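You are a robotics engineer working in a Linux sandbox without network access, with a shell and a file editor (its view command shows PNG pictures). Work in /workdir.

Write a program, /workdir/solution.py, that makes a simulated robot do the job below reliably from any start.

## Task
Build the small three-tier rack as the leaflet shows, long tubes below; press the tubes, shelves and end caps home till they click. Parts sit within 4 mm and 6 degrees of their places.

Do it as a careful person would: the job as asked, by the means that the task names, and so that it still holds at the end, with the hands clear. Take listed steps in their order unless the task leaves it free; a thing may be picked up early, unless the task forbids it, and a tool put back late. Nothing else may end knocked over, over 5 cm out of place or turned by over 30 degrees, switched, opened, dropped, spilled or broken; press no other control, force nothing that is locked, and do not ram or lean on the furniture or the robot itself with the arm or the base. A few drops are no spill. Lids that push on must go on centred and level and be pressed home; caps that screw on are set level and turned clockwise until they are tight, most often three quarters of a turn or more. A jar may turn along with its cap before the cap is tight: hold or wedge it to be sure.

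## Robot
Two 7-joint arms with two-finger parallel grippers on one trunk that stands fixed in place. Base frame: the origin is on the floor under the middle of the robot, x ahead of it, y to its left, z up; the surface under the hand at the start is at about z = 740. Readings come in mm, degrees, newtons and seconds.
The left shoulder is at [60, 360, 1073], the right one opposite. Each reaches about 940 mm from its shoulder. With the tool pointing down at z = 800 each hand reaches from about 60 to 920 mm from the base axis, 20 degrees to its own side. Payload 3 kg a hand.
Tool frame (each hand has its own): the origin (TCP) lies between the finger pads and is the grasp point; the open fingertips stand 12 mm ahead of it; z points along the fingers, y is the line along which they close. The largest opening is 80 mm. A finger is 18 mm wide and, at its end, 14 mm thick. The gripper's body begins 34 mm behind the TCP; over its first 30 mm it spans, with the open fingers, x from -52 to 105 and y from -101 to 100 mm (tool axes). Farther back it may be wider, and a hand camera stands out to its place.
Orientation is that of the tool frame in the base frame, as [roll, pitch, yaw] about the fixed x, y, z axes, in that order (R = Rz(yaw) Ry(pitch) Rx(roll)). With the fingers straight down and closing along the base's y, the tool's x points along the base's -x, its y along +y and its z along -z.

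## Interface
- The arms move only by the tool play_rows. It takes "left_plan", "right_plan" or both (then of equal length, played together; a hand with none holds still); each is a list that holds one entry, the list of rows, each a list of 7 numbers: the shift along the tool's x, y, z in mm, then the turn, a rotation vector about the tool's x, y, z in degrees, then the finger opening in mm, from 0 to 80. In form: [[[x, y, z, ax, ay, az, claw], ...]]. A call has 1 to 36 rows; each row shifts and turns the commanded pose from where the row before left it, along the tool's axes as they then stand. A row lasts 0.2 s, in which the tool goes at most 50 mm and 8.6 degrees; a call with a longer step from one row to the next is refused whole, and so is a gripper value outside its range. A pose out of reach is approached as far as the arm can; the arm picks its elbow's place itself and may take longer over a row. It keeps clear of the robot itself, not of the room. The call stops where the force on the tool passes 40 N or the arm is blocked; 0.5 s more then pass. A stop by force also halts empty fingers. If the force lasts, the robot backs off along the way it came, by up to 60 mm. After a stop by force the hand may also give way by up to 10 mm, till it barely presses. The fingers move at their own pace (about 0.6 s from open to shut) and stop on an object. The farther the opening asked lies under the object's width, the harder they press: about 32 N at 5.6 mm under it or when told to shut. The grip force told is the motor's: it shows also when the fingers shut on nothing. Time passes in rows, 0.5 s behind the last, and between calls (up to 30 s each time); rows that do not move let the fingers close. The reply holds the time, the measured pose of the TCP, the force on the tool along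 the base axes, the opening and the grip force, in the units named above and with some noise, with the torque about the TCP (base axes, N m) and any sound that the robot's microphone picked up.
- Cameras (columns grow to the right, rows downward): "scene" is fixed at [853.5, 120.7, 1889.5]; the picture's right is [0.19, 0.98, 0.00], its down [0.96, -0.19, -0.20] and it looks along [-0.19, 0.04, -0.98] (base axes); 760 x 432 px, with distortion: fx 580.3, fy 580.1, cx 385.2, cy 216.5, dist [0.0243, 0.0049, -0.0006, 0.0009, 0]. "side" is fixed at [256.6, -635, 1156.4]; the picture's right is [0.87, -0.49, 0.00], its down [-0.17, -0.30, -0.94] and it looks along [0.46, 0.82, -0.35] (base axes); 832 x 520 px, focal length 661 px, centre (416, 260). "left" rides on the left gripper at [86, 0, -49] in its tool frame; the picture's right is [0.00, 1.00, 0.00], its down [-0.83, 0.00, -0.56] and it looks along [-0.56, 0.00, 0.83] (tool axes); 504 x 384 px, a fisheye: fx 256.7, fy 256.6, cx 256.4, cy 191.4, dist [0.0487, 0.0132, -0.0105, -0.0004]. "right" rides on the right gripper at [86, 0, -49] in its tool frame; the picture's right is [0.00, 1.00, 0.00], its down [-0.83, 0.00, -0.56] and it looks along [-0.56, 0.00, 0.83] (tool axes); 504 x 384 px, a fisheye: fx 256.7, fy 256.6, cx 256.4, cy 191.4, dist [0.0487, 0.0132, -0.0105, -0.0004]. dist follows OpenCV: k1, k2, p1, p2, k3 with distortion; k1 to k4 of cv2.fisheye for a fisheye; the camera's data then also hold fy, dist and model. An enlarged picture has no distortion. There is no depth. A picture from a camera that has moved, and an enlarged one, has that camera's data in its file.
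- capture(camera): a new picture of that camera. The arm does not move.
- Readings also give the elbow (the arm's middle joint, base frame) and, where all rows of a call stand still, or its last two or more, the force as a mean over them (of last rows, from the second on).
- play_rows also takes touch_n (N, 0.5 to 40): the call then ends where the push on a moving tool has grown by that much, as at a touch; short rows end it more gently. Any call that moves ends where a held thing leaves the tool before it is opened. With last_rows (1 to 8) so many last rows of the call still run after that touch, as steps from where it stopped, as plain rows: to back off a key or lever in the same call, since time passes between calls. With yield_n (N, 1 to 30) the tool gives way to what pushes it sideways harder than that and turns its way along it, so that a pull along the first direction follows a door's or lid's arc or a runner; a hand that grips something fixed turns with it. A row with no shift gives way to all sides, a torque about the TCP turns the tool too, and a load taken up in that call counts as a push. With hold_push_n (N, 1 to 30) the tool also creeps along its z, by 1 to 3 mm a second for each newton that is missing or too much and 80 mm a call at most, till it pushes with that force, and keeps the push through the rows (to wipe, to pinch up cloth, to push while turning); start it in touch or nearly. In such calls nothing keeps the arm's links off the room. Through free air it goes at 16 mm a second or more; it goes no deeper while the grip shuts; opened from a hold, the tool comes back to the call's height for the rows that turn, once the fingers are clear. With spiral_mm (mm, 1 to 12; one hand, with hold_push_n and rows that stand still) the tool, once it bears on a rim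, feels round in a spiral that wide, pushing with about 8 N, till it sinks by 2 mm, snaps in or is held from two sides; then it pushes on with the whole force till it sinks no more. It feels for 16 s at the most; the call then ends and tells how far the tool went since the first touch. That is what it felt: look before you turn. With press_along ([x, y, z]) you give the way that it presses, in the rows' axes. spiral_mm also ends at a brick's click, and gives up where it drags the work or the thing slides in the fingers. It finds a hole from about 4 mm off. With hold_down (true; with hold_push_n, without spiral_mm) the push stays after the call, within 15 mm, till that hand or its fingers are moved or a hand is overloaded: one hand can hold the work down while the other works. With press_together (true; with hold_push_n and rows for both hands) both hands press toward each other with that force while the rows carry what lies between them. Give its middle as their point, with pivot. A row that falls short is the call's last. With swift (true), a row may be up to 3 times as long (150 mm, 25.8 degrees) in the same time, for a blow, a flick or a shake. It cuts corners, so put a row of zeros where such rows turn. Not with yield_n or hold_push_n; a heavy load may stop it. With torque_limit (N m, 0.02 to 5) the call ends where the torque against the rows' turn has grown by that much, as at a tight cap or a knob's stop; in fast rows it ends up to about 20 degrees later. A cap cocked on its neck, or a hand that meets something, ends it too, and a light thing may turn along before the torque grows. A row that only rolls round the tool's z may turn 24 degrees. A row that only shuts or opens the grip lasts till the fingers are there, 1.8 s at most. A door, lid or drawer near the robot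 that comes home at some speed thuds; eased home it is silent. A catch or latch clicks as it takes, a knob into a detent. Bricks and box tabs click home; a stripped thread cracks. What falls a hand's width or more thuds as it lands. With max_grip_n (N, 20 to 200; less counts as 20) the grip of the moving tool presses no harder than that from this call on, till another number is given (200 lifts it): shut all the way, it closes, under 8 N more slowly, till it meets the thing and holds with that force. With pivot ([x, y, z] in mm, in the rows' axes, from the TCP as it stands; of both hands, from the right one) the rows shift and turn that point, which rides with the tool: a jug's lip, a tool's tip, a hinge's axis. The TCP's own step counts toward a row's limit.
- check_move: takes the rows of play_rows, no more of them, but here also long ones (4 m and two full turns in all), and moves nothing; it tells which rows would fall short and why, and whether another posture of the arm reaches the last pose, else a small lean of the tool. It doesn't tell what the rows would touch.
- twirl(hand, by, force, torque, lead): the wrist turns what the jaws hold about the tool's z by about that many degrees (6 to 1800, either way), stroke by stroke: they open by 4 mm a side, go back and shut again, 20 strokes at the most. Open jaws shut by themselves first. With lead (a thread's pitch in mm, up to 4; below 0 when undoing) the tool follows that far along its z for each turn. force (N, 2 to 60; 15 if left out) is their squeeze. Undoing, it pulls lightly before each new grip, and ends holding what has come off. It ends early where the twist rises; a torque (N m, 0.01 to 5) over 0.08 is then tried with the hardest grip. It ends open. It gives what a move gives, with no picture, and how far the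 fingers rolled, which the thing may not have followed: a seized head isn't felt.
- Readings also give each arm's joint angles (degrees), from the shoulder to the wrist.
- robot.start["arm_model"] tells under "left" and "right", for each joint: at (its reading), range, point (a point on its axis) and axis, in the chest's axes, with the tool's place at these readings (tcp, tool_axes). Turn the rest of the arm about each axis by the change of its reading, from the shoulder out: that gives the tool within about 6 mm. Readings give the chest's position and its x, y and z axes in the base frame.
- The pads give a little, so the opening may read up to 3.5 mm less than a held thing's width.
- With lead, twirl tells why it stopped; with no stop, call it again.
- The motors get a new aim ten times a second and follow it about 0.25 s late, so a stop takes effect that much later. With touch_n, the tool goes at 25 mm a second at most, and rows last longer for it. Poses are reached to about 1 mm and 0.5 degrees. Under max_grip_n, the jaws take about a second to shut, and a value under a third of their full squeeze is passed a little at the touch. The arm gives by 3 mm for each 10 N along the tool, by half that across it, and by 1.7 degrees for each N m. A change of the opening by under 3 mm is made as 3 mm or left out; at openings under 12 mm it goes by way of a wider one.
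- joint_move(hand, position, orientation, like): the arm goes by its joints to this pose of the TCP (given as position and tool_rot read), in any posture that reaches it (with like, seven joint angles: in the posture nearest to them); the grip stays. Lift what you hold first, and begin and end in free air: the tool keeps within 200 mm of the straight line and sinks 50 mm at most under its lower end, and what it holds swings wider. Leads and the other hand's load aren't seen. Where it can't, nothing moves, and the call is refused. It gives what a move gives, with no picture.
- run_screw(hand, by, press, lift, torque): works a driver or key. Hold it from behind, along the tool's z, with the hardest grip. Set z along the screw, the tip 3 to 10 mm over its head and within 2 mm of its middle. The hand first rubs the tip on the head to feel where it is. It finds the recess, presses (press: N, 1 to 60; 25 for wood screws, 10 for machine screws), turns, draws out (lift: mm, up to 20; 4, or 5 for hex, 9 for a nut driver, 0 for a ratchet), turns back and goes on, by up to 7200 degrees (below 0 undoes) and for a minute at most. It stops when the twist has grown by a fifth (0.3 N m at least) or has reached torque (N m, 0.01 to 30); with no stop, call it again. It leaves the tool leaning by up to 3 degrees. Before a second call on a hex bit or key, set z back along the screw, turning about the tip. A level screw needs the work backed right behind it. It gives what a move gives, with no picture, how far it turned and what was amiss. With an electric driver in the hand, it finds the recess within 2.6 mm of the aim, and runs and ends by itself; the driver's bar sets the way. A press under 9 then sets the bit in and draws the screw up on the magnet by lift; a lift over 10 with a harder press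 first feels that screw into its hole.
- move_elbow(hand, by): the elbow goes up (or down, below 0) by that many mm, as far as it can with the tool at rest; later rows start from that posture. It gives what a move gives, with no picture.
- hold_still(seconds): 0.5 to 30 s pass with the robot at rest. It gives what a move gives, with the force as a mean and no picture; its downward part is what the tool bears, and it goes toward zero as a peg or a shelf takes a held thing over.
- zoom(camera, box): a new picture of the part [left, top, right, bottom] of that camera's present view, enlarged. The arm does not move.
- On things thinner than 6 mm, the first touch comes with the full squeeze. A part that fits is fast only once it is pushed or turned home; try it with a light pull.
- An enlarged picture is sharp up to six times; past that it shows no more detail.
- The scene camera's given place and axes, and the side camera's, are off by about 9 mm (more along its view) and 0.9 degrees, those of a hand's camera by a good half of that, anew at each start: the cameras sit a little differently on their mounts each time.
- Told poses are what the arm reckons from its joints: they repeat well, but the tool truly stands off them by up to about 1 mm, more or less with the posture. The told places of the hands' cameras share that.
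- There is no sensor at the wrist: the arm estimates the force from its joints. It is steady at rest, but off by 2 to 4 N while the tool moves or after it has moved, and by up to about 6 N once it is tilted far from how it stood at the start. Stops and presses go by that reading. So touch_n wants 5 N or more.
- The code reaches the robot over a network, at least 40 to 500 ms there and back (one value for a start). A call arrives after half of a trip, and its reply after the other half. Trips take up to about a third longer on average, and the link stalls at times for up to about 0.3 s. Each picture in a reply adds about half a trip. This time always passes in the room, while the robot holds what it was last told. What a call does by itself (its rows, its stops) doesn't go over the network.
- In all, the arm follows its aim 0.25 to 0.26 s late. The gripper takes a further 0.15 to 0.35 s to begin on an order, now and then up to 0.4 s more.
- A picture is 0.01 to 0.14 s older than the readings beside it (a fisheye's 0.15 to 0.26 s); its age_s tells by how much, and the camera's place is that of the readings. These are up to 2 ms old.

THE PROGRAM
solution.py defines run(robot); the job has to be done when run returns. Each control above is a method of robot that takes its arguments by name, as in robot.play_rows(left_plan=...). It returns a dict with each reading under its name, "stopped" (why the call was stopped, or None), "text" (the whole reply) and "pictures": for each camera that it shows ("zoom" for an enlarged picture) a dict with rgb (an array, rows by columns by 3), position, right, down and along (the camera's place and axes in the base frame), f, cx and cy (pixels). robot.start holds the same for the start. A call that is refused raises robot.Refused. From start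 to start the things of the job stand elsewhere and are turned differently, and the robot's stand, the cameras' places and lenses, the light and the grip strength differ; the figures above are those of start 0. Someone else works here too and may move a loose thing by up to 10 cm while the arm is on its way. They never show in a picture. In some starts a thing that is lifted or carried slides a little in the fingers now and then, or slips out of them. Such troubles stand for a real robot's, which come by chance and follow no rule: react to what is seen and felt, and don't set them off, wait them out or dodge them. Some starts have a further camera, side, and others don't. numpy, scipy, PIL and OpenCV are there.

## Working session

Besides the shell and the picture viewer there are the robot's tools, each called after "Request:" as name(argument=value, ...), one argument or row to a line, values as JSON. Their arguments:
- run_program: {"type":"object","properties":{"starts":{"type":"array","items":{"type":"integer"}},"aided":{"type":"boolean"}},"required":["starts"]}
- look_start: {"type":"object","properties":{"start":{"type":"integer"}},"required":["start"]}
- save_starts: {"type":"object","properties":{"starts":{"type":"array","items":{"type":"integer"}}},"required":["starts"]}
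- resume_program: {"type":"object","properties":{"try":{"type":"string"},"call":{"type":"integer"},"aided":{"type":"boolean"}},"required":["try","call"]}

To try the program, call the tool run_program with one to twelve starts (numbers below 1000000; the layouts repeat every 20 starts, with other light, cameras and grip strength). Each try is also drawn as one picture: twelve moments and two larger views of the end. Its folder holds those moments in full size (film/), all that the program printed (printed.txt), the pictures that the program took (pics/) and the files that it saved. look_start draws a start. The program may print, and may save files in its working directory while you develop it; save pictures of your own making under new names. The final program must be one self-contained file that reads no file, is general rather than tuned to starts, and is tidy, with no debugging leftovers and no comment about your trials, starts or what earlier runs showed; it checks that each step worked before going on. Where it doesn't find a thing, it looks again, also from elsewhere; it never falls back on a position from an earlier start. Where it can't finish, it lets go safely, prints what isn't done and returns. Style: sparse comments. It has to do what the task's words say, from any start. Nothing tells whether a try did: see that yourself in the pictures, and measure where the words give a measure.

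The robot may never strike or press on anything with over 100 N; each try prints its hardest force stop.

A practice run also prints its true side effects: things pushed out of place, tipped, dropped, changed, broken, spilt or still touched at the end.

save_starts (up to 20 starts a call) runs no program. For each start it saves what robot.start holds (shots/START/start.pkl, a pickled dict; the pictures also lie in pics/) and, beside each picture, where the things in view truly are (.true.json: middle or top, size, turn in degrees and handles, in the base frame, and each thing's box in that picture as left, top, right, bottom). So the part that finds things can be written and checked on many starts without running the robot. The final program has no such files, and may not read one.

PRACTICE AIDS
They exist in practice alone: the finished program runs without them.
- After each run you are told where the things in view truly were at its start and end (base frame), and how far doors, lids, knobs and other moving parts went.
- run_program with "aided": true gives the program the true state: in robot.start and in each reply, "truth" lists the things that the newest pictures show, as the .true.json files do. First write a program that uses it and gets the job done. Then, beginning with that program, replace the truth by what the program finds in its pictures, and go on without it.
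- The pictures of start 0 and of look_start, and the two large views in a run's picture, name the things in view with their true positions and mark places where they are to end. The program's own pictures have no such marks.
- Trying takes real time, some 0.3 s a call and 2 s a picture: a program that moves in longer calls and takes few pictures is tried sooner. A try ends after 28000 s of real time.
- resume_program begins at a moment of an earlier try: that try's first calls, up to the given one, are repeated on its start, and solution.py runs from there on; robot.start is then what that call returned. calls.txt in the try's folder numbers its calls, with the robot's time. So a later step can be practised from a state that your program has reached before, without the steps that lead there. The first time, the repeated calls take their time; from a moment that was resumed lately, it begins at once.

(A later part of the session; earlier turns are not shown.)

```bash
cd /workdir; ls; wc -l src/*.py dev/*.py; cat src/a_geom.py
```

```text
data
dev
pics
runs
shots
solution.py
src
start0
v
   252 src/a_geom.py
   235 src/b_view.py
   202 src/c_map.py
   153 src/d_arm.py
   441 src/e_plan.py
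   482 src/f_job.py
    57 src/z_dev.py
    43 dev/base.py
     8 dev/build.py
    12 dev/c1.py
    17 dev/c2.py
     7 dev/c3.py
     7 dev/c4.py
    21 dev/c5.py
    14 dev/chk.py
    25 dev/e1.py
    26 dev/e10.py
    15 dev/e11.py
    14 dev/e12.py
    25 dev/e2.py
    15 dev/e3.py
    22 dev/e4.py
    13 dev/e5.py
    32 dev/e6.py
    17 dev/e7.py
    23 dev/e8.py
    22 dev/e9.py
    37 dev/g1.py
    33 dev/g2.py
    36 dev/g3.py
    14 dev/lay.py
    35 dev/lib.py
    67 dev/mock.py
     9 dev/mont.py
    33 dev/off.py
    21 dev/ortho.py
     2 dev/st15.py
     8 dev/sub.py
    12 dev/t_cap.py
    18 dev/t_tube.py
    14 dev/t_tube2.py
    33 dev/t_tube3.py
     9 dev/tile.py
   119 dev/vis.py
   143 dev/x1.py
  2843 total
"""Builds the three-tier rack with both arms, guided by the hand cameras.

Lengths are in mm, angles in degrees. Poses are 4x4 matrices; a part's origin is the middle of its foot.
"""
from dataclasses import dataclass, replace
from itertools import chain, product

import cv2
import numpy as np
from numpy.linalg import inv, norm
from scipy.optimize import least_squares, linear_sum_assignment
from scipy.spatial import KDTree
from scipy.spatial.transform import Rotation


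class Trouble(Exception):
    """A step went wrong; it may work after a fresh look."""


class Slipped(Trouble):
    """The load left the fingers."""


# ---------------------------------------------------------------- geometry

def rot(vector):
    return Rotation.from_rotvec(vector, degrees=True).as_matrix()


def rotvec(R):
    return Rotation.from_matrix(R).as_rotvec(degrees=True)


def frame(position=(0, 0, 0), R=np.eye(3)):
    T = np.eye(4)
    T[:3, :3], T[:3, 3] = R, position
    return T


def flat(x, y, z, yaw=0.0):
    c, s = np.cos(np.radians(yaw)), np.sin(np.radians(yaw))
    return np.array([[c, -s, 0, x], [s, c, 0, y], [0, 0, 1, z], [0, 0, 0, 1]])


def raised(T, dz):
    return flat(0, 0, dz) @ T


def twist(six):
    return frame(six[:3], rot(six[3:]))


def untwist(T):
    return np.r_[T[:3, 3], rotvec(T[:3, :3])]


def apply(T, points):
    return np.asarray(points, float) @ T[:3, :3].T + T[:3, 3]


def apply_each(poses, points):
    return np.asarray(points, float) @ poses[:, :3, :3].transpose(0, 2, 1) + poses[:, None, :3, 3]


def unit(v):
    return v / np.maximum(norm(v, axis=-1, keepdims=True), 1e-9)


def wrap(angle, period=360):
    return (angle + period / 2) % period - period / 2


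def yaw_of(T):
    return np.degrees(np.arctan2(-T[..., 0, 1], T[..., 1, 1]))


def lean_of(T):
    return np.degrees(np.arccos(np.clip(T[2, 2], -1, 1)))


def down(position, yaw=0.0, tilt=0.0):
    """Tool pose with the fingers down. At yaw 0 the camera is on the robot's side; tilt lowers the camera."""
    c, s = np.cos(np.radians(tilt)), np.sin(np.radians(tilt))
    return flat(*position, yaw) @ frame(R=[[-c, 0, s], [0, 1, 0], [-s, 0, -c]])


class Round:
    """A cylinder or cone along z. Rims 0 and 1 are its foot and its top."""

    def __init__(self, height, radius, top_radius=None, rims=(0, 1), bore=None):
        self.height, self.r0, self.r1 = height, radius, top_radius or radius
        self.rings = [((0, self.r0), (height, self.r1))[k] for k in rims] + ([(height, bore)] if bore else [])

    def edges(self, eye, step):
        points, tangents = [np.zeros((0, 3))], [np.zeros((0, 3))]
        for z, r in self.rings:
            a = np.linspace(0, 2 * np.pi, int(3 * np.pi * r / step) + 6, endpoint=False)
            points.append(np.c_[r * np.cos(a), r * np.sin(a), a * 0 + z])
            tangents.append(np.c_[-np.sin(a), np.cos(a), a * 0])
        grazing = (self.r0 + (self.r1 - self.r0) * eye[2] / self.height) / max(norm(eye[:2]), 1e-6)
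        if abs(grazing) < 1:
            n = int(self.height / step) + 1
            for a in np.arctan2(eye[1], eye[0]) + np.arccos(grazing) * np.array([-1, 1]):
                out = np.array([np.cos(a), np.sin(a), 0])
                side = (self.r1 - self.r0) * out + [0, 0, self.height]
                points.append(self.r0 * out + (np.arange(n)[:, None] + 0.5) / n * side)
                tangents.append(np.tile(unit(side), (n, 1)))
        return np.vstack(points), np.vstack(tangents)

    def hides(self, points, eye, grow):
        ray = eye - points
        dz = np.where(abs(ray[:, 2]) < 1e-9, 1e-9, ray[:, 2])
        a, b = (-grow - points[:, 2]) / dz, (self.height + grow - points[:, 2]) / dz
        lo, hi = np.maximum(np.minimum(a, b), 0), np.minimum(np.maximum(a, b), 1)
        nearest = -(points[:, :2] * ray[:, :2]).sum(1) / np.maximum((ray[:, :2] ** 2).sum(1), 1e-9)
        hit = np.zeros(len(points), bool)
        for t in (lo, hi, np.clip(nearest, lo, hi)):
            q = points + t[:, None] * ray
            hit |= np.hypot(q[:, 0], q[:, 1]) < self.r0 + (self.r1 - self.r0) * q[:, 2] / self.height + grow
        return hit & (lo < hi)


class Box:
    """A box; only its edges along the given axes are looked for in pictures."""

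    def __init__(self, lo, hi, axes=(0, 1, 2)):
        self.lo, self.hi, self.axes = np.minimum(lo, hi) * 1.0, np.maximum(lo, hi) * 1.0, axes

    def corners(self):
        return np.array(list(product(*zip(self.lo, self.hi))))

    def edges(self, eye, step):
        points, tangents = [np.zeros((0, 3))], [np.zeros((0, 3))]
        for k, a, b in product(self.axes, (self.lo, self.hi), (self.lo, self.hi)):
            n = int((self.hi[k] - self.lo[k]) / step / 2) + 1
            line = np.zeros((n, 3))
            line[:, k] = self.lo[k] + (np.arange(n) + 0.5) / n * (self.hi[k] - self.lo[k])
            line[:, k - 1], line[:, k - 2] = a[k - 1], b[k - 2]
            points.append(line)
            tangents.append(np.tile(np.eye(3)[k], (n, 1)))
        return np.vstack(points), np.vstack(tangents)

    def hides(self, points, eye, grow):
        ray = np.where(abs(eye - points) < 1e-9, 1e-9, eye - points)
        a, b = (self.lo - grow - points) / ray, (self.hi + grow - points) / ray
        return np.maximum(np.minimum(a, b).max(1), 0) < np.minimum(np.maximum(a, b).min(1), 1)

    def distance(self, points):
        beyond = np.maximum(self.lo - points, points - self.hi)
        return norm(np.maximum(beyond, 0), axis=-1) + np.minimum(beyond.max(-1), 0)

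    def surface(self, step=14):
        axes = [np.linspace(a, b, int(np.ceil((b - a) / step)) + 1) for a, b in zip(self.lo, self.hi)]
        points = np.stack(np.meshgrid(*axes), -1).reshape(-1, 3)
        return points[self.distance(points) > -1e-6]


def placed(model, T):
    """A model is a list of (solid, pose)."""
    return [(solid, T @ pose) for solid, pose in model]


def hidden(model, points, eye, grow):
    hit = np.zeros(len(points), bool)
    for solid, pose in model:
        back = inv(pose)
        hit |= solid.hides(apply(back, points), apply(back, eye), grow)
    return hit


# ---------------------------------------------------------------- the parts

HERE, UP = np.eye(4), np.array([0.0, 0.0, 1.0])
TABLE = 740.0
SOCKETS = [(105 * i, 52 * j) for i in (-1, 1) for j in (-1, 1)]
SOCKET_HEIGHT, SOCKET_DEPTH, CLOTH_HEIGHT, CAP_DEPTH = 38, 14, 24, 5
HOLES = [(48 * i - 72, 24 * j) for j in (-1, 1) for i in range(4)]
HOLE_FLOOR = 5


@dataclass(eq=False)
class Kind:
    name: str
    model: list
    size: tuple
    dark: bool = False

    def __post_init__(self):
        x, y, self.height = self.size
        self.box = Box((-x / 2, -y / 2, 0), (x / 2, y / 2, self.height))
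        self.surface = self.box.surface()


def shelf_kind(name):
    along_x = rot([0, 90, 0])
    model = [(Round(SOCKET_HEIGHT, 9, bore=6.5), flat(x, y, 0)) for x, y in SOCKETS]
    model += [(Box((-82.8, -52, CLOTH_HEIGHT - 1), (82.8, 52, CLOTH_HEIGHT), axes=(1,)), HERE)]
    for s in (-1, 1):
        model += [(Box((-4, -52, 7), (4, 52, 31.5), axes=()), flat(105 * s, 0, 0)),
                  (Round(210, 4, rims=()), frame((-105, 52 * s, 19), along_x)),
                  (Round(165.6, 4.8, rims=()), frame((-82.8, 52 * s, 19), along_x))]
    return Kind(name, model, (228, 122, SOCKET_HEIGHT))


def tube_kind(name, length):
    model = [(Round(length - 2, 5, rims=(0,)), flat(0, 0, 1)), (Round(1, 5, 4, rims=(1,)), flat(0, 0, length - 1))]
    return Kind(name, model, (10, 10, length))


BLACK, BLUE, RED = (shelf_kind(colour + " shelf") for colour in ("black", "blue", "red"))
LONG, SHORT = tube_kind("long tube", 125), tube_kind("short tube", 90)
PANEL = Kind("side panel", [(Round(52, 9, bore=7), flat(0, 52 * s, 0)) for s in (-1, 1)]
             + [(Box((-1.5, -44, 0), (1.5, 44, 52), axes=(1,)), HERE)], (18, 122, 52), dark=True)
CAP = Kind("end cap", [(Round(15, 12), HERE), (Round(5, 12, 7.2, rims=(1,)), flat(0, 0, 15))], (24, 24, 20), dark=True)
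BLOCK = Kind("tube block", [(Box((-100, -46, 0), (100, 46, 26)), HERE)], (200, 92, 26))
SHELVES, TUBES, ROUND = (BLACK, BLUE, RED), (LONG, SHORT), (LONG, SHORT, CAP)


def resting(kind, lean):
    """The pose of a part that rests over the origin with its top leaning toward x."""
    if not lean:
        return HERE
    T = frame(R=rot([0, lean, 0])) @ flat(0, 0, -kind.height / 2)
    return raised(T, -min(apply(pose, solid.edges(UP, 1)[0])[:, 2].min() for solid, pose in placed(kind.model, T)))


@dataclass(eq=False)
class Part:
    kind: Kind
    T: np.ndarray

    @property
    def xy(self):
        return apply(self.T, UP * self.kind.height / 2)[:2]

    @property
    def lean(self):
        return round(lean_of(self.T))

    @property
    def stand(self):
        """The level pose under a part that rests."""
        return self.T @ inv(resting(self.kind, self.lean))

    @property
    def model(self):
        return placed(self.kind.model, self.T)

    @property
    def surface(self):
        return apply(self.T, self.kind.surface)
```

```bash
cd /workdir; cat src/b_view.py
```

```text
# ---------------------------------------------------------------- fitting models to pictures

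def finger_boxes(opening):
    half = opening / 2
    return [box for s in (-1, 1) for box in (Box((-10, s * half, -12), (10, s * (half + 15), 12)),
                                             Box((-12, s * (half + 2), -36), (12, s * (half + 28), -10)))]


def camera_pose(picture):
    axes = np.c_[picture["right"], picture["down"], picture["along"]]
    return frame(picture["position"], Rotation.from_matrix(axes).as_matrix())


def project(picture, camera, points):
    p = (np.asarray(points, float) - camera[:3, 3]) @ camera[:3, :3]
    if picture.get("model") == "fisheye":
        r = np.maximum(np.hypot(p[..., 0], p[..., 1]), 1e-9)
        angle = np.arctan2(r, p[..., 2])
        gain = angle * np.polyval([*picture["dist"][::-1], 1], np.minimum(angle, 1.35) ** 2) / r
    else:
        gain = 1 / np.maximum(p[..., 2], 1e-6)
    return np.stack([picture["cx"] + picture["f"] * p[..., 0] * gain,
                     picture["cy"] + picture.get("fy", picture["f"]) * p[..., 1] * gain], -1)


def remounted(camera, tool, error):
    """The camera pose with its mounting error (shift and turn in the tool's axes) taken in."""
    axes = tool[:3, :3]
    return frame(camera[:3, 3] + axes @ error[:3], rot(axes @ error[3:]) @ camera[:3, :3])


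def sample(image, uv):
    uv = uv.astype(np.float32)
    return cv2.remap(image, uv[..., 0], uv[..., 1], cv2.INTER_LINEAR, borderMode=cv2.BORDER_REPLICATE)


class View:
    """A picture from a hand camera. `error` is that hand's own array, so later calibration reaches old views."""

    def __init__(self, picture, tool, opening, error):
        self.picture, self.tool, self.error = picture, tool, error
        self.told = camera_pose(picture)
        self.image = cv2.GaussianBlur(picture["rgb"].astype(np.float32), (0, 0), 0.9)
        self.fingers = [(box, tool) for box in finger_boxes(opening)]

    @property
    def camera(self):
        return remounted(self.told, self.tool, self.error)

    @property
    def eye(self):
        return self.camera[:3, 3]

    def project(self, points):
        return project(self.picture, self.camera, points)

    def scale(self, points):
        """Pixels per mm."""
        return self.picture["f"] / norm(points - self.eye, axis=-1)

    def inside(self, uv):
        return ((uv > 3) & (uv < np.array(self.image.shape[1::-1]) - 4)).all(-1)

    def sees(self, points):
        """Whether the points lie in the picture, away from the gripper."""
        ray = (points - self.eye) @ self.tool[:3, :3]
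        return self.inside(self.project(points)) & (-ray[..., 0] < 1.19 * ray[..., 2])

    def outline(self, model, T, blockers=(), silhouette=False, across=(0, 0, 0)):
        """Visible edge points and their tangents in the model's frame, but for the edges that run along `across`."""
        back, eye = inv(T), self.eye
        points, tangents = [], []
        for solid, pose in model:
            p, t = solid.edges(apply(inv(pose) @ back, eye), 2.0)
            points.append(apply(pose, p))
            tangents.append(t @ pose[:3, :3].T)
        points, tangents = np.vstack(points), np.vstack(tangents)
        keep = self.inside(self.project(apply(T, points))) & (abs(tangents @ across) < 0.9)
        points, tangents, own_eye = points[keep], tangents[keep], apply(back, eye)
        keep = ~hidden(model, points, own_eye, -0.12)
        keep &= ~hidden([*self.fingers, *blockers], apply(T, points), eye, 1.5)
        if silhouette:
            aside = unit(np.cross(points - own_eye, tangents))
            covered = [hidden(model, own_eye + 3 * (points + s * aside - own_eye), own_eye, 0) for s in (-1, 1)]
            keep &= ~(covered[0] & covered[1])
        return points[keep], tangents[keep]

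    def normals(self, points, tangents):
        uv = self.project(points)
        return uv, unit(self.project(points + 0.2 * tangents) - uv)[:, ::-1] * [1, -1]

    def edges_near(self, T, points, tangents, reach):
        """For each model point the likeliest picture edge within `reach` pixels: place, normal and weight."""
        uv, normal = self.normals(apply(T, points), tangents @ T[:3, :3].T)
        offsets = np.arange(-reach - 1, reach + 1.01, 0.5)
        across = uv[:, None] + offsets[:, None] * normal[:, None]
        along = (normal[:, ::-1] * [1, -1])[:, None]
        profile = sum(sample(self.image, across + k * along) for k in (-1.2, 0, 1.2)) / 3
        slope = norm(profile[:, 2:] - profile[:, :-2], axis=2)
        a, b, c, offsets = slope[:, :-2], slope[:, 1:-1], slope[:, 2:], offsets[2:-2]
        merit = np.where((b >= a) & (b > c), b / (b + 8) * np.exp(-0.5 * (offsets / reach) ** 2), 0)
        best = np.arange(len(uv)), merit.argmax(1)
        a, b, c, found = a[best], b[best], c[best], merit[best] > 0
        offset = found * (offsets[best[1]] + 0.25 * (a - c) / np.minimum(a - 2 * b + c, -1e-6))
        return uv + offset[:, None] * normal, normal, found * b ** 2 / (b ** 2 + 16)


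def steps(span, step):
    return step * np.arange(-(span // step), span // step + 1)


def search(view, model, poses, shifts, step, **outline):
    """Among the shifted poses the one whose outline lies best on the picture's edges, blurred to suit the step."""
    T = poses[len(poses) // 2]
    points, tangents = view.outline(model, T, **outline)
    if len(points) < 8:
        return T
    some = slice(None, None, len(points) // 200 + 1)
    points, tangents = points[some], tangents[some]
    image = cv2.GaussianBlur(view.image, (0, 0), max(0.4 * step * view.scale(apply(T, points)).mean(), 0.3))
    slopes = np.dstack([cv2.Sobel(image, -1, 1, 0), cv2.Sobel(image, -1, 0, 1)]) / 8
    best_score, best = -1, T
    for pose in poses:
        normal = view.normals(apply(pose, points), tangents @ pose[:3, :3].T)[1].astype(np.float32)
        uv = view.project(apply(pose, points + shifts[:, None]))
        both = sample(slopes, uv)
        slope = norm(both[..., :3] * normal[:, :1] + both[..., 3:] * normal[:, 1:], axis=2) * view.inside(uv)
        score = (slope / (slope + 5)).mean(1)
        if score.max() > best_score:
            best_score, best = score.max(), pose @ frame(shifts[score.argmax()])
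    return best


def slide(view, model, T, span, step, turns=(0,), **outline):
    shifts = np.array(list(product(steps(span, step), steps(span, step), [0])))
    return search(view, model, [T @ flat(0, 0, 0, turn) for turn in turns], shifts, step, **outline)


def fit(views, model, prior, sigma, reaches=(6, 4, 3, 2, 2), start=None, **outline):
    """Refines a pose against picture edges. Returns it with the share of the outline that was matched."""
    x = np.zeros(6) if start is None else untwist(inv(prior) @ start)
    stiffness = np.array(sigma, float) ** -2
    for reach in reaches:
        T, matches, scales = prior @ twist(x), [], []
        for view in views:
            points, tangents = view.outline(model, T, **outline)
            if len(points) >= 8:
                matches.append((view.picture, view.camera, points, *view.edges_near(T, points, tangents, reach)))
                scales.append(view.scale(apply(T, points)))
        if not matches:
            return T, 0.0
        weights = np.concatenate([match[-1] for match in matches])

        def misses(x):
            T = prior @ twist(x)
            return np.concatenate([((project(picture, camera, apply(T, points)) - uv) * normal).sum(1)
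                                   for picture, camera, points, uv, normal, _ in matches])

        miss = misses(x)
        J = np.array([(misses(x + 1e-3 * e) - miss) / 1e-3 for e in np.eye(6)]).T
        for _ in range(3):
            w = weights / (1 + (miss / max(reach / 4, 0.4)) ** 2) / 4
            x = x - np.linalg.solve(J.T @ (J * w[:, None]) + np.diag(stiffness), J.T @ (w * miss) + stiffness * x)
            miss = misses(x)
    return prior @ twist(x), float((weights * (abs(miss) < np.maximum(0.8, 0.3 * np.concatenate(scales)))).mean())


def likeliest(fits):
    return max(fits, key=lambda found: found[1], default=(None, 0))


def level(T):
    return flat(*T[:3, 3], yaw_of(T))


def locate(views, model, T, span, turn=0.0, **outline):
    """Finds an upright thing near T."""
    step = max(span / 6, 1.0)
    sigma = (3, 3, 0.3, 0.02, 0.02, 2 if turn else 0.01)
    T, quality = likeliest(fit(views, model, guess, sigma, **outline)
                           for guess in (T, slide(views[0], model, T, span, step, steps(turn, step), **outline)))
    return level(T), quality


def locate_part(views, part, span, turn, **outline):
    """Finds a part near its pose, resting as it does. Returns its pose and how well it is seen."""
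    rest, stand = resting(part.kind, part.lean), part.stand
    turn *= part.kind not in ROUND or part.lean % 180 != 0
    T, quality = locate(views, placed(part.kind.model, rest), stand, span, turn, silhouette=part.kind.dark, **outline)
    return flat(*T[:2, 3], stand[2, 3], yaw_of(T)) @ rest, quality


def solve_mounting(sightings, model, T, error):
    """Fits a camera's mounting error and the pose of the thing that it saw from several sides."""
    spread = np.array([5, 5, 5, 0.5, 0.5, 0.5, 12, 12, 1.5, 0.05, 0.05, 3])

    def misses(x):
        pose = T @ twist(x[6:])
        return np.concatenate(
            [((project(view.picture, remounted(view.told, view.tool, x[:6]), apply(pose, points)) - uv) * normal).sum(1)
             * np.sqrt(weight) for view, points, uv, normal, weight in sightings] + [3 * x / spread])

    x = least_squares(misses, np.r_[error, np.zeros(6)], loss="soft_l1").x
    return x[:6], level(T @ twist(x[6:]))



def tube_slides(view, kind, T):
    """How far a held tube may have slid down: its side is smooth, so the first sharp edge along it is near its top."""
    slides = np.arange(32, -8, -0.25)
    middle = apply(T, UP * (kind.height - slides[:, None]))
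    uv = view.project(middle + steps(1.5, 0.5)[:, None, None] * view.tool[:3, 1])
    slope = norm(np.diff(sample(view.image, uv).mean(0), axis=0), axis=1) / norm(np.diff(uv[0], axis=0), axis=1)
    first = slides[np.argmax(np.r_[slope, np.inf] > 10)]
    return np.arange(first - 6, first + 3, 0.7) if first > 6 else [0]


def find_held(view, kind, taken, knocked):
    """The pose of a part in the fingers, in the tool's frame. Since it was taken it may have slid down or swung."""
    tool, up, tube = view.tool, taken[:3, 2], kind in TUBES
    model = placed(kind.model, taken)
    slides = tube_slides(view, kind, tool @ taken) if tube else np.arange(-4, 22, 0.7)
    shifts = np.array([[x, y, 0] - dz * up for x in steps(0 if tube else 3, 1) for y in steps(1, 1) for dz in slides])
    swings = [steps(1.2, 0.4)] + [steps(12, 0.4) if tube else steps(20, 2)] * (knocked or not tube)
    guesses = [search(view, model, [tool @ frame(R=rot([0, a, 0])) for a in angles], shifts, 0.7, across=up * tube)
               for angles in swings]
    found = []
    for guess in guesses + [tool] * int(min(slides) < 3):
        T, quality = fit([view], model, guess, (1.2, 0.7, 0.7 if tube else 2, 0.7, 2, 0.5), (5, 4, 3, 2, 2))
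        quality = (quality + fit([view], model, T, [0.01] * 6, (2,), across=up * tube)[1]) / 2
        moved = untwist(inv(tool) @ T)
        found.append((quality - 0.15 * ramp(norm(moved[:3]), 2, 6) - 0.03 * min(abs(moved[4]), 6), quality, T))
    _, quality, T = max(found, key=lambda f: f[0])
    return inv(tool) @ T @ taken, quality
```

```bash
cd /workdir; cat src/c_map.py src/d_arm.py
```

```text
# ---------------------------------------------------------------- finding things on the table

CELL = 3.0
ORIGIN = np.array([220.0, -520.0])
GRID = ORIGIN + CELL * np.stack(np.mgrid[:290, :460], -1)


def cells(xy):
    index = np.round((np.asarray(xy)[..., :2] - ORIGIN) / CELL).astype(int)
    return np.clip(index[..., 0], 0, GRID.shape[0] - 1), np.clip(index[..., 1], 0, GRID.shape[1] - 1)


def grid_at(z):
    return np.dstack([GRID, np.full(GRID.shape[:2], z)])


def footprint(parts, margin):
    mask = np.zeros(GRID.shape[:2], np.uint8)
    for part in parts:
        corners = (apply(part.T, part.kind.box.corners())[:, :2] - ORIGIN) / CELL
        cv2.fillConvexPoly(mask, cv2.convexHull(np.int32(corners[:, ::-1].round())), 1)
    return cv2.dilate(mask, disc(margin)) > 0


def ramp(x, lo, hi):
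    return np.clip((x - lo) / (hi - lo), 0, 1)


def disc(radius):
    return cv2.getStructuringElement(cv2.MORPH_ELLIPSE, (2 * int(radius / CELL) + 1,) * 2)


def stencil(shape, yaw):
    """The mean over the cells where shape(x, y) holds, as a filter kernel."""
    x, y = CELL * np.mgrid[-48:49, -48:49]
    c, s = np.cos(np.radians(yaw)), np.sin(np.radians(yaw))
    mask = shape(abs(c * x + s * y), abs(c * y - s * x))
    return (mask / mask.sum()).astype(np.float32)


def match(terms, yaws):
    """Best score and yaw in each cell; a term is (map, shape, weight)."""
    scores = np.array([sum(weight * cv2.filter2D(image, -1, stencil(shape, yaw)) for image, shape, weight in terms)
                       for yaw in yaws])
    return scores.max(0), np.asarray(yaws)[scores.argmax(0)]


def peaks(score, yaw, floor, apart, most):
    score = score.copy()
    for _ in range(most):
        best = np.unravel_index(score.argmax(), score.shape)
        if score[best] < floor:
            return
        yield flat(*GRID[best], TABLE, yaw[best])
        score[norm(GRID - GRID[best], axis=2) < apart] = -np.inf


class Survey:
    """Colour maps of the table, merged from wide pictures."""

    def __init__(self, views, blockers=()):
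        self.views, self.blockers = views, list(blockers)
        self.colours = [None] * len(views)
        for error in {id(view.error) for view in views}:
            own = [i for i, view in enumerate(views) if id(view.error) == error]
            tint = self.table_tint([views[i] for i in own])
            for i in own:
                self.colours[i] = self.classify(views[i], tint)
        self.layers = {}

    @staticmethod
    def tint(image):
        log = np.log(image + 10)
        return log[..., [0, 2]] - log[..., 1:2]

    def table_tint(self, views):
        ground = grid_at(TABLE)[::3, ::3]
        tints = np.vstack([self.tint(sample(view.image, view.project(ground)))[
            view.sees(ground) & (norm(ground - view.eye, axis=2) < 480)] for view in views])
        greenness = -tints.sum(1)
        centre = np.median(tints[greenness > np.percentile(greenness, 50)], axis=0)
        for _ in range(5):
            centre = np.median(tints[norm(tints - centre, axis=1) < 0.08], axis=0)
        return centre

    def classify(self, view, table_tint):
        tint = self.tint(view.image) - table_tint
        red, blue = tint[..., 0], tint[..., 1]
        light = view.image.mean(2)
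        alike = ramp(norm(tint, axis=2), 0.125, 0.08)
        bare = (alike * (light > 0.5 * np.median(light[alike > 0.5]))).astype(np.float32)
        spread = [cv2.GaussianBlur(cv2.resize(image, None, fx=0.25, fy=0.25, interpolation=cv2.INTER_AREA), (0, 0), 7)
                  for image in (bare * light, bare)]
        around = cv2.resize((spread[0] + 1e-3 * np.median(light)) / (spread[1] + 1e-3), light.shape[::-1])
        dark = ramp(light / around, 0.65, 0.45) * ramp(norm(tint, axis=2), 0.5, 0.35)
        table = alike * (1 - dark)
        layers = dict(table=table, other=1 - table, dark=dark, green=-(red + blue) / 2, red=ramp(red, 0.5, 0.65),
                      blue=ramp(blue, 0.3, 0.42), wood=ramp(red, 0.12, 0.2) * ramp(blue, -0.06, -0.13))
        return {name: layer.astype(np.float32) for name, layer in layers.items()}

    def layer(self, colour, height):
        """How much of that colour the pictures show at that height over the table; near pictures count more."""
        if height not in self.layers:
            points = grid_at(TABLE + height)
            self.layers[height] = []
            for view in self.views:
                seen = view.sees(points)
                seen[seen] = ~hidden(self.blockers, points[seen], view.eye, 6)
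                self.layers[height].append((view.project(points), seen * (400 / norm(points - view.eye, axis=2)) ** 6))
        total = sum(sample(colours[colour], uv) * weight for colours, (uv, weight) in zip(self.colours, self.layers[height]))
        weight = sum(weight for _, weight in self.layers[height])
        return np.where(weight > 1e-4, total / (weight + 1e-9), -1 if colour == "green" else 0).astype(np.float32)

    def nearest(self, T, count):
        def rank(view):
            points = T[:3, 3] + [[50, 0, 10], [0, 0, 10], [-50, 0, 10]]
            seen = view.sees(points) & ~hidden(self.blockers, points, view.eye, 6)
            return norm(view.eye - T[:3, 3]) + 300 * (~seen).sum()
        return sorted(self.views, key=rank)[:count]

    def find_large(self, kind, taken):
        """Pose of a shelf or the block, or None."""
        other = self.layer("other", CLOTH_HEIGHT)
        if kind is BLACK:
            colour = other - sum(self.layer(name, CLOTH_HEIGHT) for name in ("red", "blue", "wood"))
        else:
            colour = self.layer({RED: "red", BLUE: "blue", BLOCK: "wood"}[kind], CLOTH_HEIGHT)
        a, b = (98, 44) if kind is BLOCK else (81, 54)
        long, wide = kind.size[0] / 2, kind.size[1] / 2
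        terms = [(colour, lambda x, y: (x < a) & (y < b), 1.0),
                 (other, lambda x, y: (x < long + 22) & (y < wide + 22) & ((x > long + 4) | (y > wide + 4)), -0.7)]
        if kind is BLACK:
            terms += [(other, lambda x, y: (abs(x - 100) < 9) & (y < 58), 0.3)]
        else:
            terms += [(colour, lambda x, y: (x < a + 16) & (y < b + 16) & ((x > a + 4) | (y > b + 4)), -0.5)]
        score, yaw = match(terms, np.arange(0, 180, 5))
        score[taken] = -1
        found = [locate(self.nearest(T, 1), kind.model, T, 15, 7.5, blockers=self.blockers)
                 for T in peaks(score, yaw, 0.3, 60, 3)]
        T, quality = likeliest(found)
        log('large', kind.name, score.max(), [f[1] for f in found])
        return T if quality > 0.3 else None

    def find_tubes(self, block):
        """The tubes that stand in the block; each row holds one length."""
        views, rows = self.nearest(block.T, 3), []
        blockers = block.model + self.blockers
        for kind, holes in product(TUBES, (HOLES[:4], HOLES[4:])):
            tubes = [Part(kind, block.T @ flat(x, y, HOLE_FLOOR)) for x, y in holes]
            rows.append([(fit(views, kind.model, tube.T, [1, 1] + [0.01] * 4, (3, 2), blockers=blockers)[1], tube)
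                         for tube in tubes])
        log('tubes', np.array([[q for q, _ in row] for row in rows]).ravel())
        return max(rows[0] + rows[3], rows[1] + rows[2], key=lambda found: sum(quality for quality, _ in found))

    def table_top(self, parts):
        """The cells that are bare table or lie under or between the parts."""
        top = self.layer("table", 0) > 0.5
        rows = top.mean(1) > 0.3 * top.mean(1).max()
        green = cv2.GaussianBlur(self.layer("green", 0), (0, 0), 1)
        top &= np.percentile(green[rows], 80, axis=0) > -0.045
        top |= footprint(parts, 6)
        top = cv2.morphologyEx(top.astype(np.uint8), cv2.MORPH_OPEN, disc(7))
        _, labels, stats, _ = cv2.connectedComponentsWithStats(top)
        top = (labels == 1 + stats[1:, cv2.CC_STAT_AREA].argmax()).astype(np.uint8)
        top = cv2.morphologyEx(np.pad(top, 40), cv2.MORPH_CLOSE, disc(75))[40:-40, 40:-40]
        return top > 0

    def find_small(self, allowed, blockers, panels, caps, floor=0):
        """Panels and caps in the allowed cells at that height over the table: a few more than asked, likeliest first."""
        def spot(kind, lean, count, terms):
            score, yaw = match(terms, [0] if kind is CAP else np.arange(0, 180, 4))
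            for T in peaks(np.where(allowed, score, 0), yaw, 0.3 if kind is CAP else 0.4, 18, 3 * count):
                guess = Part(kind, raised(T, floor) @ resting(kind, lean))
                seen, quality = locate_part(self.nearest(T, 2), guess, 4, 3, blockers=blockers + self.blockers)
                log('small', kind.name, lean, floor, guess.xy, yaw_of(T), score[cells(T[:3, 3])], quality)
                yield quality + score[cells(T[:3, 3])], quality, Part(kind, seen)

        low, middle, high = (self.layer("dark", floor + height) for height in (9, 26, 44))
        upright = np.minimum(np.minimum(low, middle), high)
        found = [*spot(PANEL, 0, panels, [(upright, lambda x, y: np.hypot(x, y - 52) < 7, 0.6),
                                          (upright, lambda x, y: (x < 2.5) & (y < 42), 0.4),
                                          (upright, lambda x, y: (abs(x - 15) < 4) & (y < 40), -0.3)]),
                 *spot(PANEL, 90, min(panels, 1), [(low, lambda x, y: (x < 23) & (y < 58), 1.0),
                                                   (low, lambda x, y: (x < 42) & (y < 78) & ((x > 31) | (y > 67)), -1.0)])]
        parts = self.best_apart(found, panels + 2, 0.3)
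        allowed = allowed & ~footprint(parts[:panels], 9)
        blockers = blockers + [solid for part in parts[:panels] for solid in part.model]
        found = spot(CAP, 0, caps, [(low, lambda x, y: np.hypot(x, y) < 10, 1.0),
                                    (low, lambda x, y: abs(np.hypot(x, y) - 23) < 3, -1.0)])
        return parts + self.best_apart(found, caps + 2, 0.2)

    @staticmethod
    def best_apart(found, count, floor):
        parts = []
        for _, quality, part in sorted(found, key=lambda f: -f[0]):
            inner = (part.surface + part.surface.mean(0)) / 2
            clash = any(other.kind.box.distance(apply(inv(other.T), inner)).min() < 0 for other in parts)
            if quality > floor and not clash and len(parts) < count:
                parts.append(part)
        return parts


# ---------------------------------------------------------------- the arms

UPPER_ARM, FOREARM, HAND_LENGTH, WRIST_OFFSET = 326.6, 392.8, 207.0, 88.0
FOREARM_BALLS = np.array([(0, 0, 66), (0, 75, 60), (75, 75, 56), (150, 55, 56), (220, 0, 72)])
HAND_BOXES = [Box((-36, -102, -125), (36, 102, -34)), Box((-54, -35, -125), (-30, 35, -42)),
              Box((30, -9, -115), (80, 9, -55)), Box((66, -16, -76), (107, 16, -34)), Box((-62, -62, -300), (62, 62, -115))]


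def pitch(vector, outward):
    return np.degrees(np.arctan2((vector * outward).sum(-1), -vector[..., 2]))


class Arm:
    def __init__(self, robot, side):
        self.robot, self.side, self.sign = robot, side, 1 if side == "left" else -1
        self.reading = robot.start
        self.shoulder = np.add(robot.start["chest position"], robot.start["arm_model"][side]["point"][1])
        self.lens = robot.start["pictures"][side]
        self.mount = inv(self.pose) @ camera_pose(self.lens)
        self.error = np.zeros(6)
        self.opening = min(self.read("grip_width"), 80)
        self.home = down((390, 390 * self.sign, 1130))
        self.load = self.taken = self.grip = self.pushing_at = None
        self.parked = self.clicked = self.knocked = False

    def read(self, name):
        return self.reading[f"{self.side}_{name}"]

    @property
    def pose(self):
        return frame(self.read("position"), Rotation.from_euler("xyz", self.read("tool_rot"), degrees=True).as_matrix())

    def heading(self, position):
        offset = position[..., :2] - self.shoulder[:2]
        return np.degrees(np.arctan2(offset[..., 1], offset[..., 0]))

    def roll(self, poses):
        """About the angle of the last joint."""
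        return wrap(self.sign * (yaw_of(poses) - self.heading(poses[..., :3, 3])) + 45) - 45

    def posture(self, poses):
        """Wrist, elbow and a measure of awkwardness (infinite out of reach) for tool poses, with the elbow up."""
        axis = poses[:, :3, 2]
        flange = poses[:, :3, 3] - HAND_LENGTH * axis
        outward = unit((flange - self.shoulder) * [1, 1, 0])
        wrist = flange - WRIST_OFFSET * unit(outward - (outward * axis).sum(1)[:, None] * axis)
        span = norm(wrist - self.shoulder, axis=1)
        along = (wrist - self.shoulder) / span[:, None]
        foot = (UPPER_ARM ** 2 - FOREARM ** 2 + span ** 2) / (2 * span)
        rise = np.sqrt(np.maximum(UPPER_ARM ** 2 - foot ** 2, 0))
        elbow = self.shoulder + foot[:, None] * along + rise[:, None] * unit(UP - along[:, 2:] * along)
        bend = pitch(wrist - elbow, outward) - 12 - pitch(axis, outward)
        sideways = np.degrees(np.arcsin(abs((axis * np.cross(UP, outward)).sum(1))))
        skew = sideways / np.maximum(abs(bend), 8)
        roll = self.roll(poses)
        cost = 4 * ramp(span, 660, 705) ** 2 + 2 * ramp(span, 300, 250) + 3 * skew + (roll / 110) ** 2 + sideways / 20
        reached = (span < 705) & (span > 250) & (bend > -25) & (skew < 0.9) & (roll > -185) & (roll < 98)
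        return wrist, elbow, np.where(reached, cost, np.inf)

    def balls(self, poses):
        """Centres of the FOREARM_BALLS. The forearm bulges out on the inner side of the wrist."""
        wrist, elbow, _ = self.posture(poses)
        inner = self.sign * unit(np.cross(wrist - self.shoulder, UP))
        return np.stack([wrist + along * unit(elbow - wrist) + aside * inner for along, aside, _ in FOREARM_BALLS], 1)

    def line(self, start, goal, step=40.0):
        turn = (self.sign * (self.roll(goal) - self.roll(start))
                + self.heading(goal[:3, 3]) - self.heading(start[:3, 3]))
        rest = rotvec(start[:3, :3].T @ rot([0, 0, -turn]) @ goal[:3, :3])
        shift = goal[:3, 3] - start[:3, 3]
        count = int(max(1, np.ceil(norm(shift) / step), np.ceil((abs(turn) + norm(rest)) / 8.2)))
        return [frame(start[:3, 3] + t * shift, rot([0, 0, t * turn]) @ start[:3, :3] @ rot(t * rest))
                for t in np.arange(1, count + 1) / count]

    def play(self, poses, **options):
        """Plays the poses. Returns whether a touch ended the move; any other stop is trouble."""
        self.parked = False
        for first in range(0, len(poses), 36):
            batch = poses[first:first + 36]
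            start = poses[first - 1] if first else self.pose if self.pushing_at is None else self.pushing_at
            rows = [[*map(float, untwist(inv(a) @ b)), float(self.opening)] for a, b in zip([start] + batch, batch)]
            self.reading = self.robot.play_rows(**{self.side + "_plan": [rows]}, **options)
            trace(self, batch[-1], options)  # dev
            self.pushing_at = batch[-1] if "touch_n" in options and not self.reading["stopped"] else None
            self.clicked |= "snap" in str(self.reading.get("heard", ""))
            self.check_load()
            if self.reading["stopped"]:
                if "touch_n" in options:
                    return True
                raise Trouble(f"the {self.side} arm was stopped: {self.reading['stopped']}")
        if norm(self.pose[:3, 3] - poses[-1][:3, 3]) > 12 and "touch_n" not in options:
            raise Trouble(f"the {self.side} arm fell short")
        return False

    def check_load(self):
        if self.load and not self.holds():
            name, self.load = self.load.kind.name, None
            raise Slipped(f"the {name} left the fingers")

    def straighten(self):
        """Straight moves let the elbow wander sideways; this brings it back with the tool at rest."""
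        joints, pose = self.read("joint angles"), self.pose
        if abs(joints[2]) > 16:
            like = [-self.sign * self.heading(pose[:3, 3]), joints[1], 0, joints[3], 0, joints[5], self.roll(pose)]
            try:
                self.reading = self.robot.joint_move(hand=self.side, position=self.read("position"),
                                                     orientation=self.read("tool_rot"), like=[*map(float, like)])
            except self.robot.Refused:
                log('refused joint move')
                return
            log('   straight', self.side, joints, self.read("joint angles")[2], untwist(inv(pose) @ self.pose))
            self.check_load()

    def follow(self, waypoints, step=40.0, rest=0, **options):
        poses = [self.pose]
        for goal in waypoints:
            poses += self.line(poses[-1], goal, step)
        return self.play(poses[1:] + poses[-1:] * rest, **options)

    def lift(self, height, step=30.0):
        self.follow([raised(self.pose, height)], step)

    def lower(self, start, goal, step=4.0, touch=7.0):
        """Feels its way from start down to goal. Returns by how much it stays above the goal."""
        self.follow([start, goal], step, touch_n=touch)
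        return self.pose[2, 3] - goal[2, 3]

    def set_opening(self, opening):
        self.opening = opening
        self.play([self.pose])

    def release(self):
        self.load = None
        self.set_opening(self.grip.opening)

    def holds(self):
        low, high = self.grip.widths
        return low < self.read("grip_width") < high

    def look(self, points=None):
        """A wide picture, or an enlarged one that takes in the points."""
        if points is None:
            picture = self.robot.capture(camera=self.side)["pictures"][self.side]
        else:
            uv = project(self.lens, self.pose @ self.mount, points)
            size = np.array(self.lens["rgb"].shape[1::-1])
            half = np.clip(np.ptp(uv, axis=0) / 2 + 10, 75, size / 2)
            middle = np.clip((uv.min(0) + uv.max(0)) / 2, half, size - half)
            low, high = np.clip([middle - half, middle + half], 0, size)
            picture = self.robot.zoom(camera=self.side, box=[float(v) for v in (*low, *high)])["pictures"]["zoom"]
        return View(picture, self.pose, self.read("grip_width"), self.error)
```

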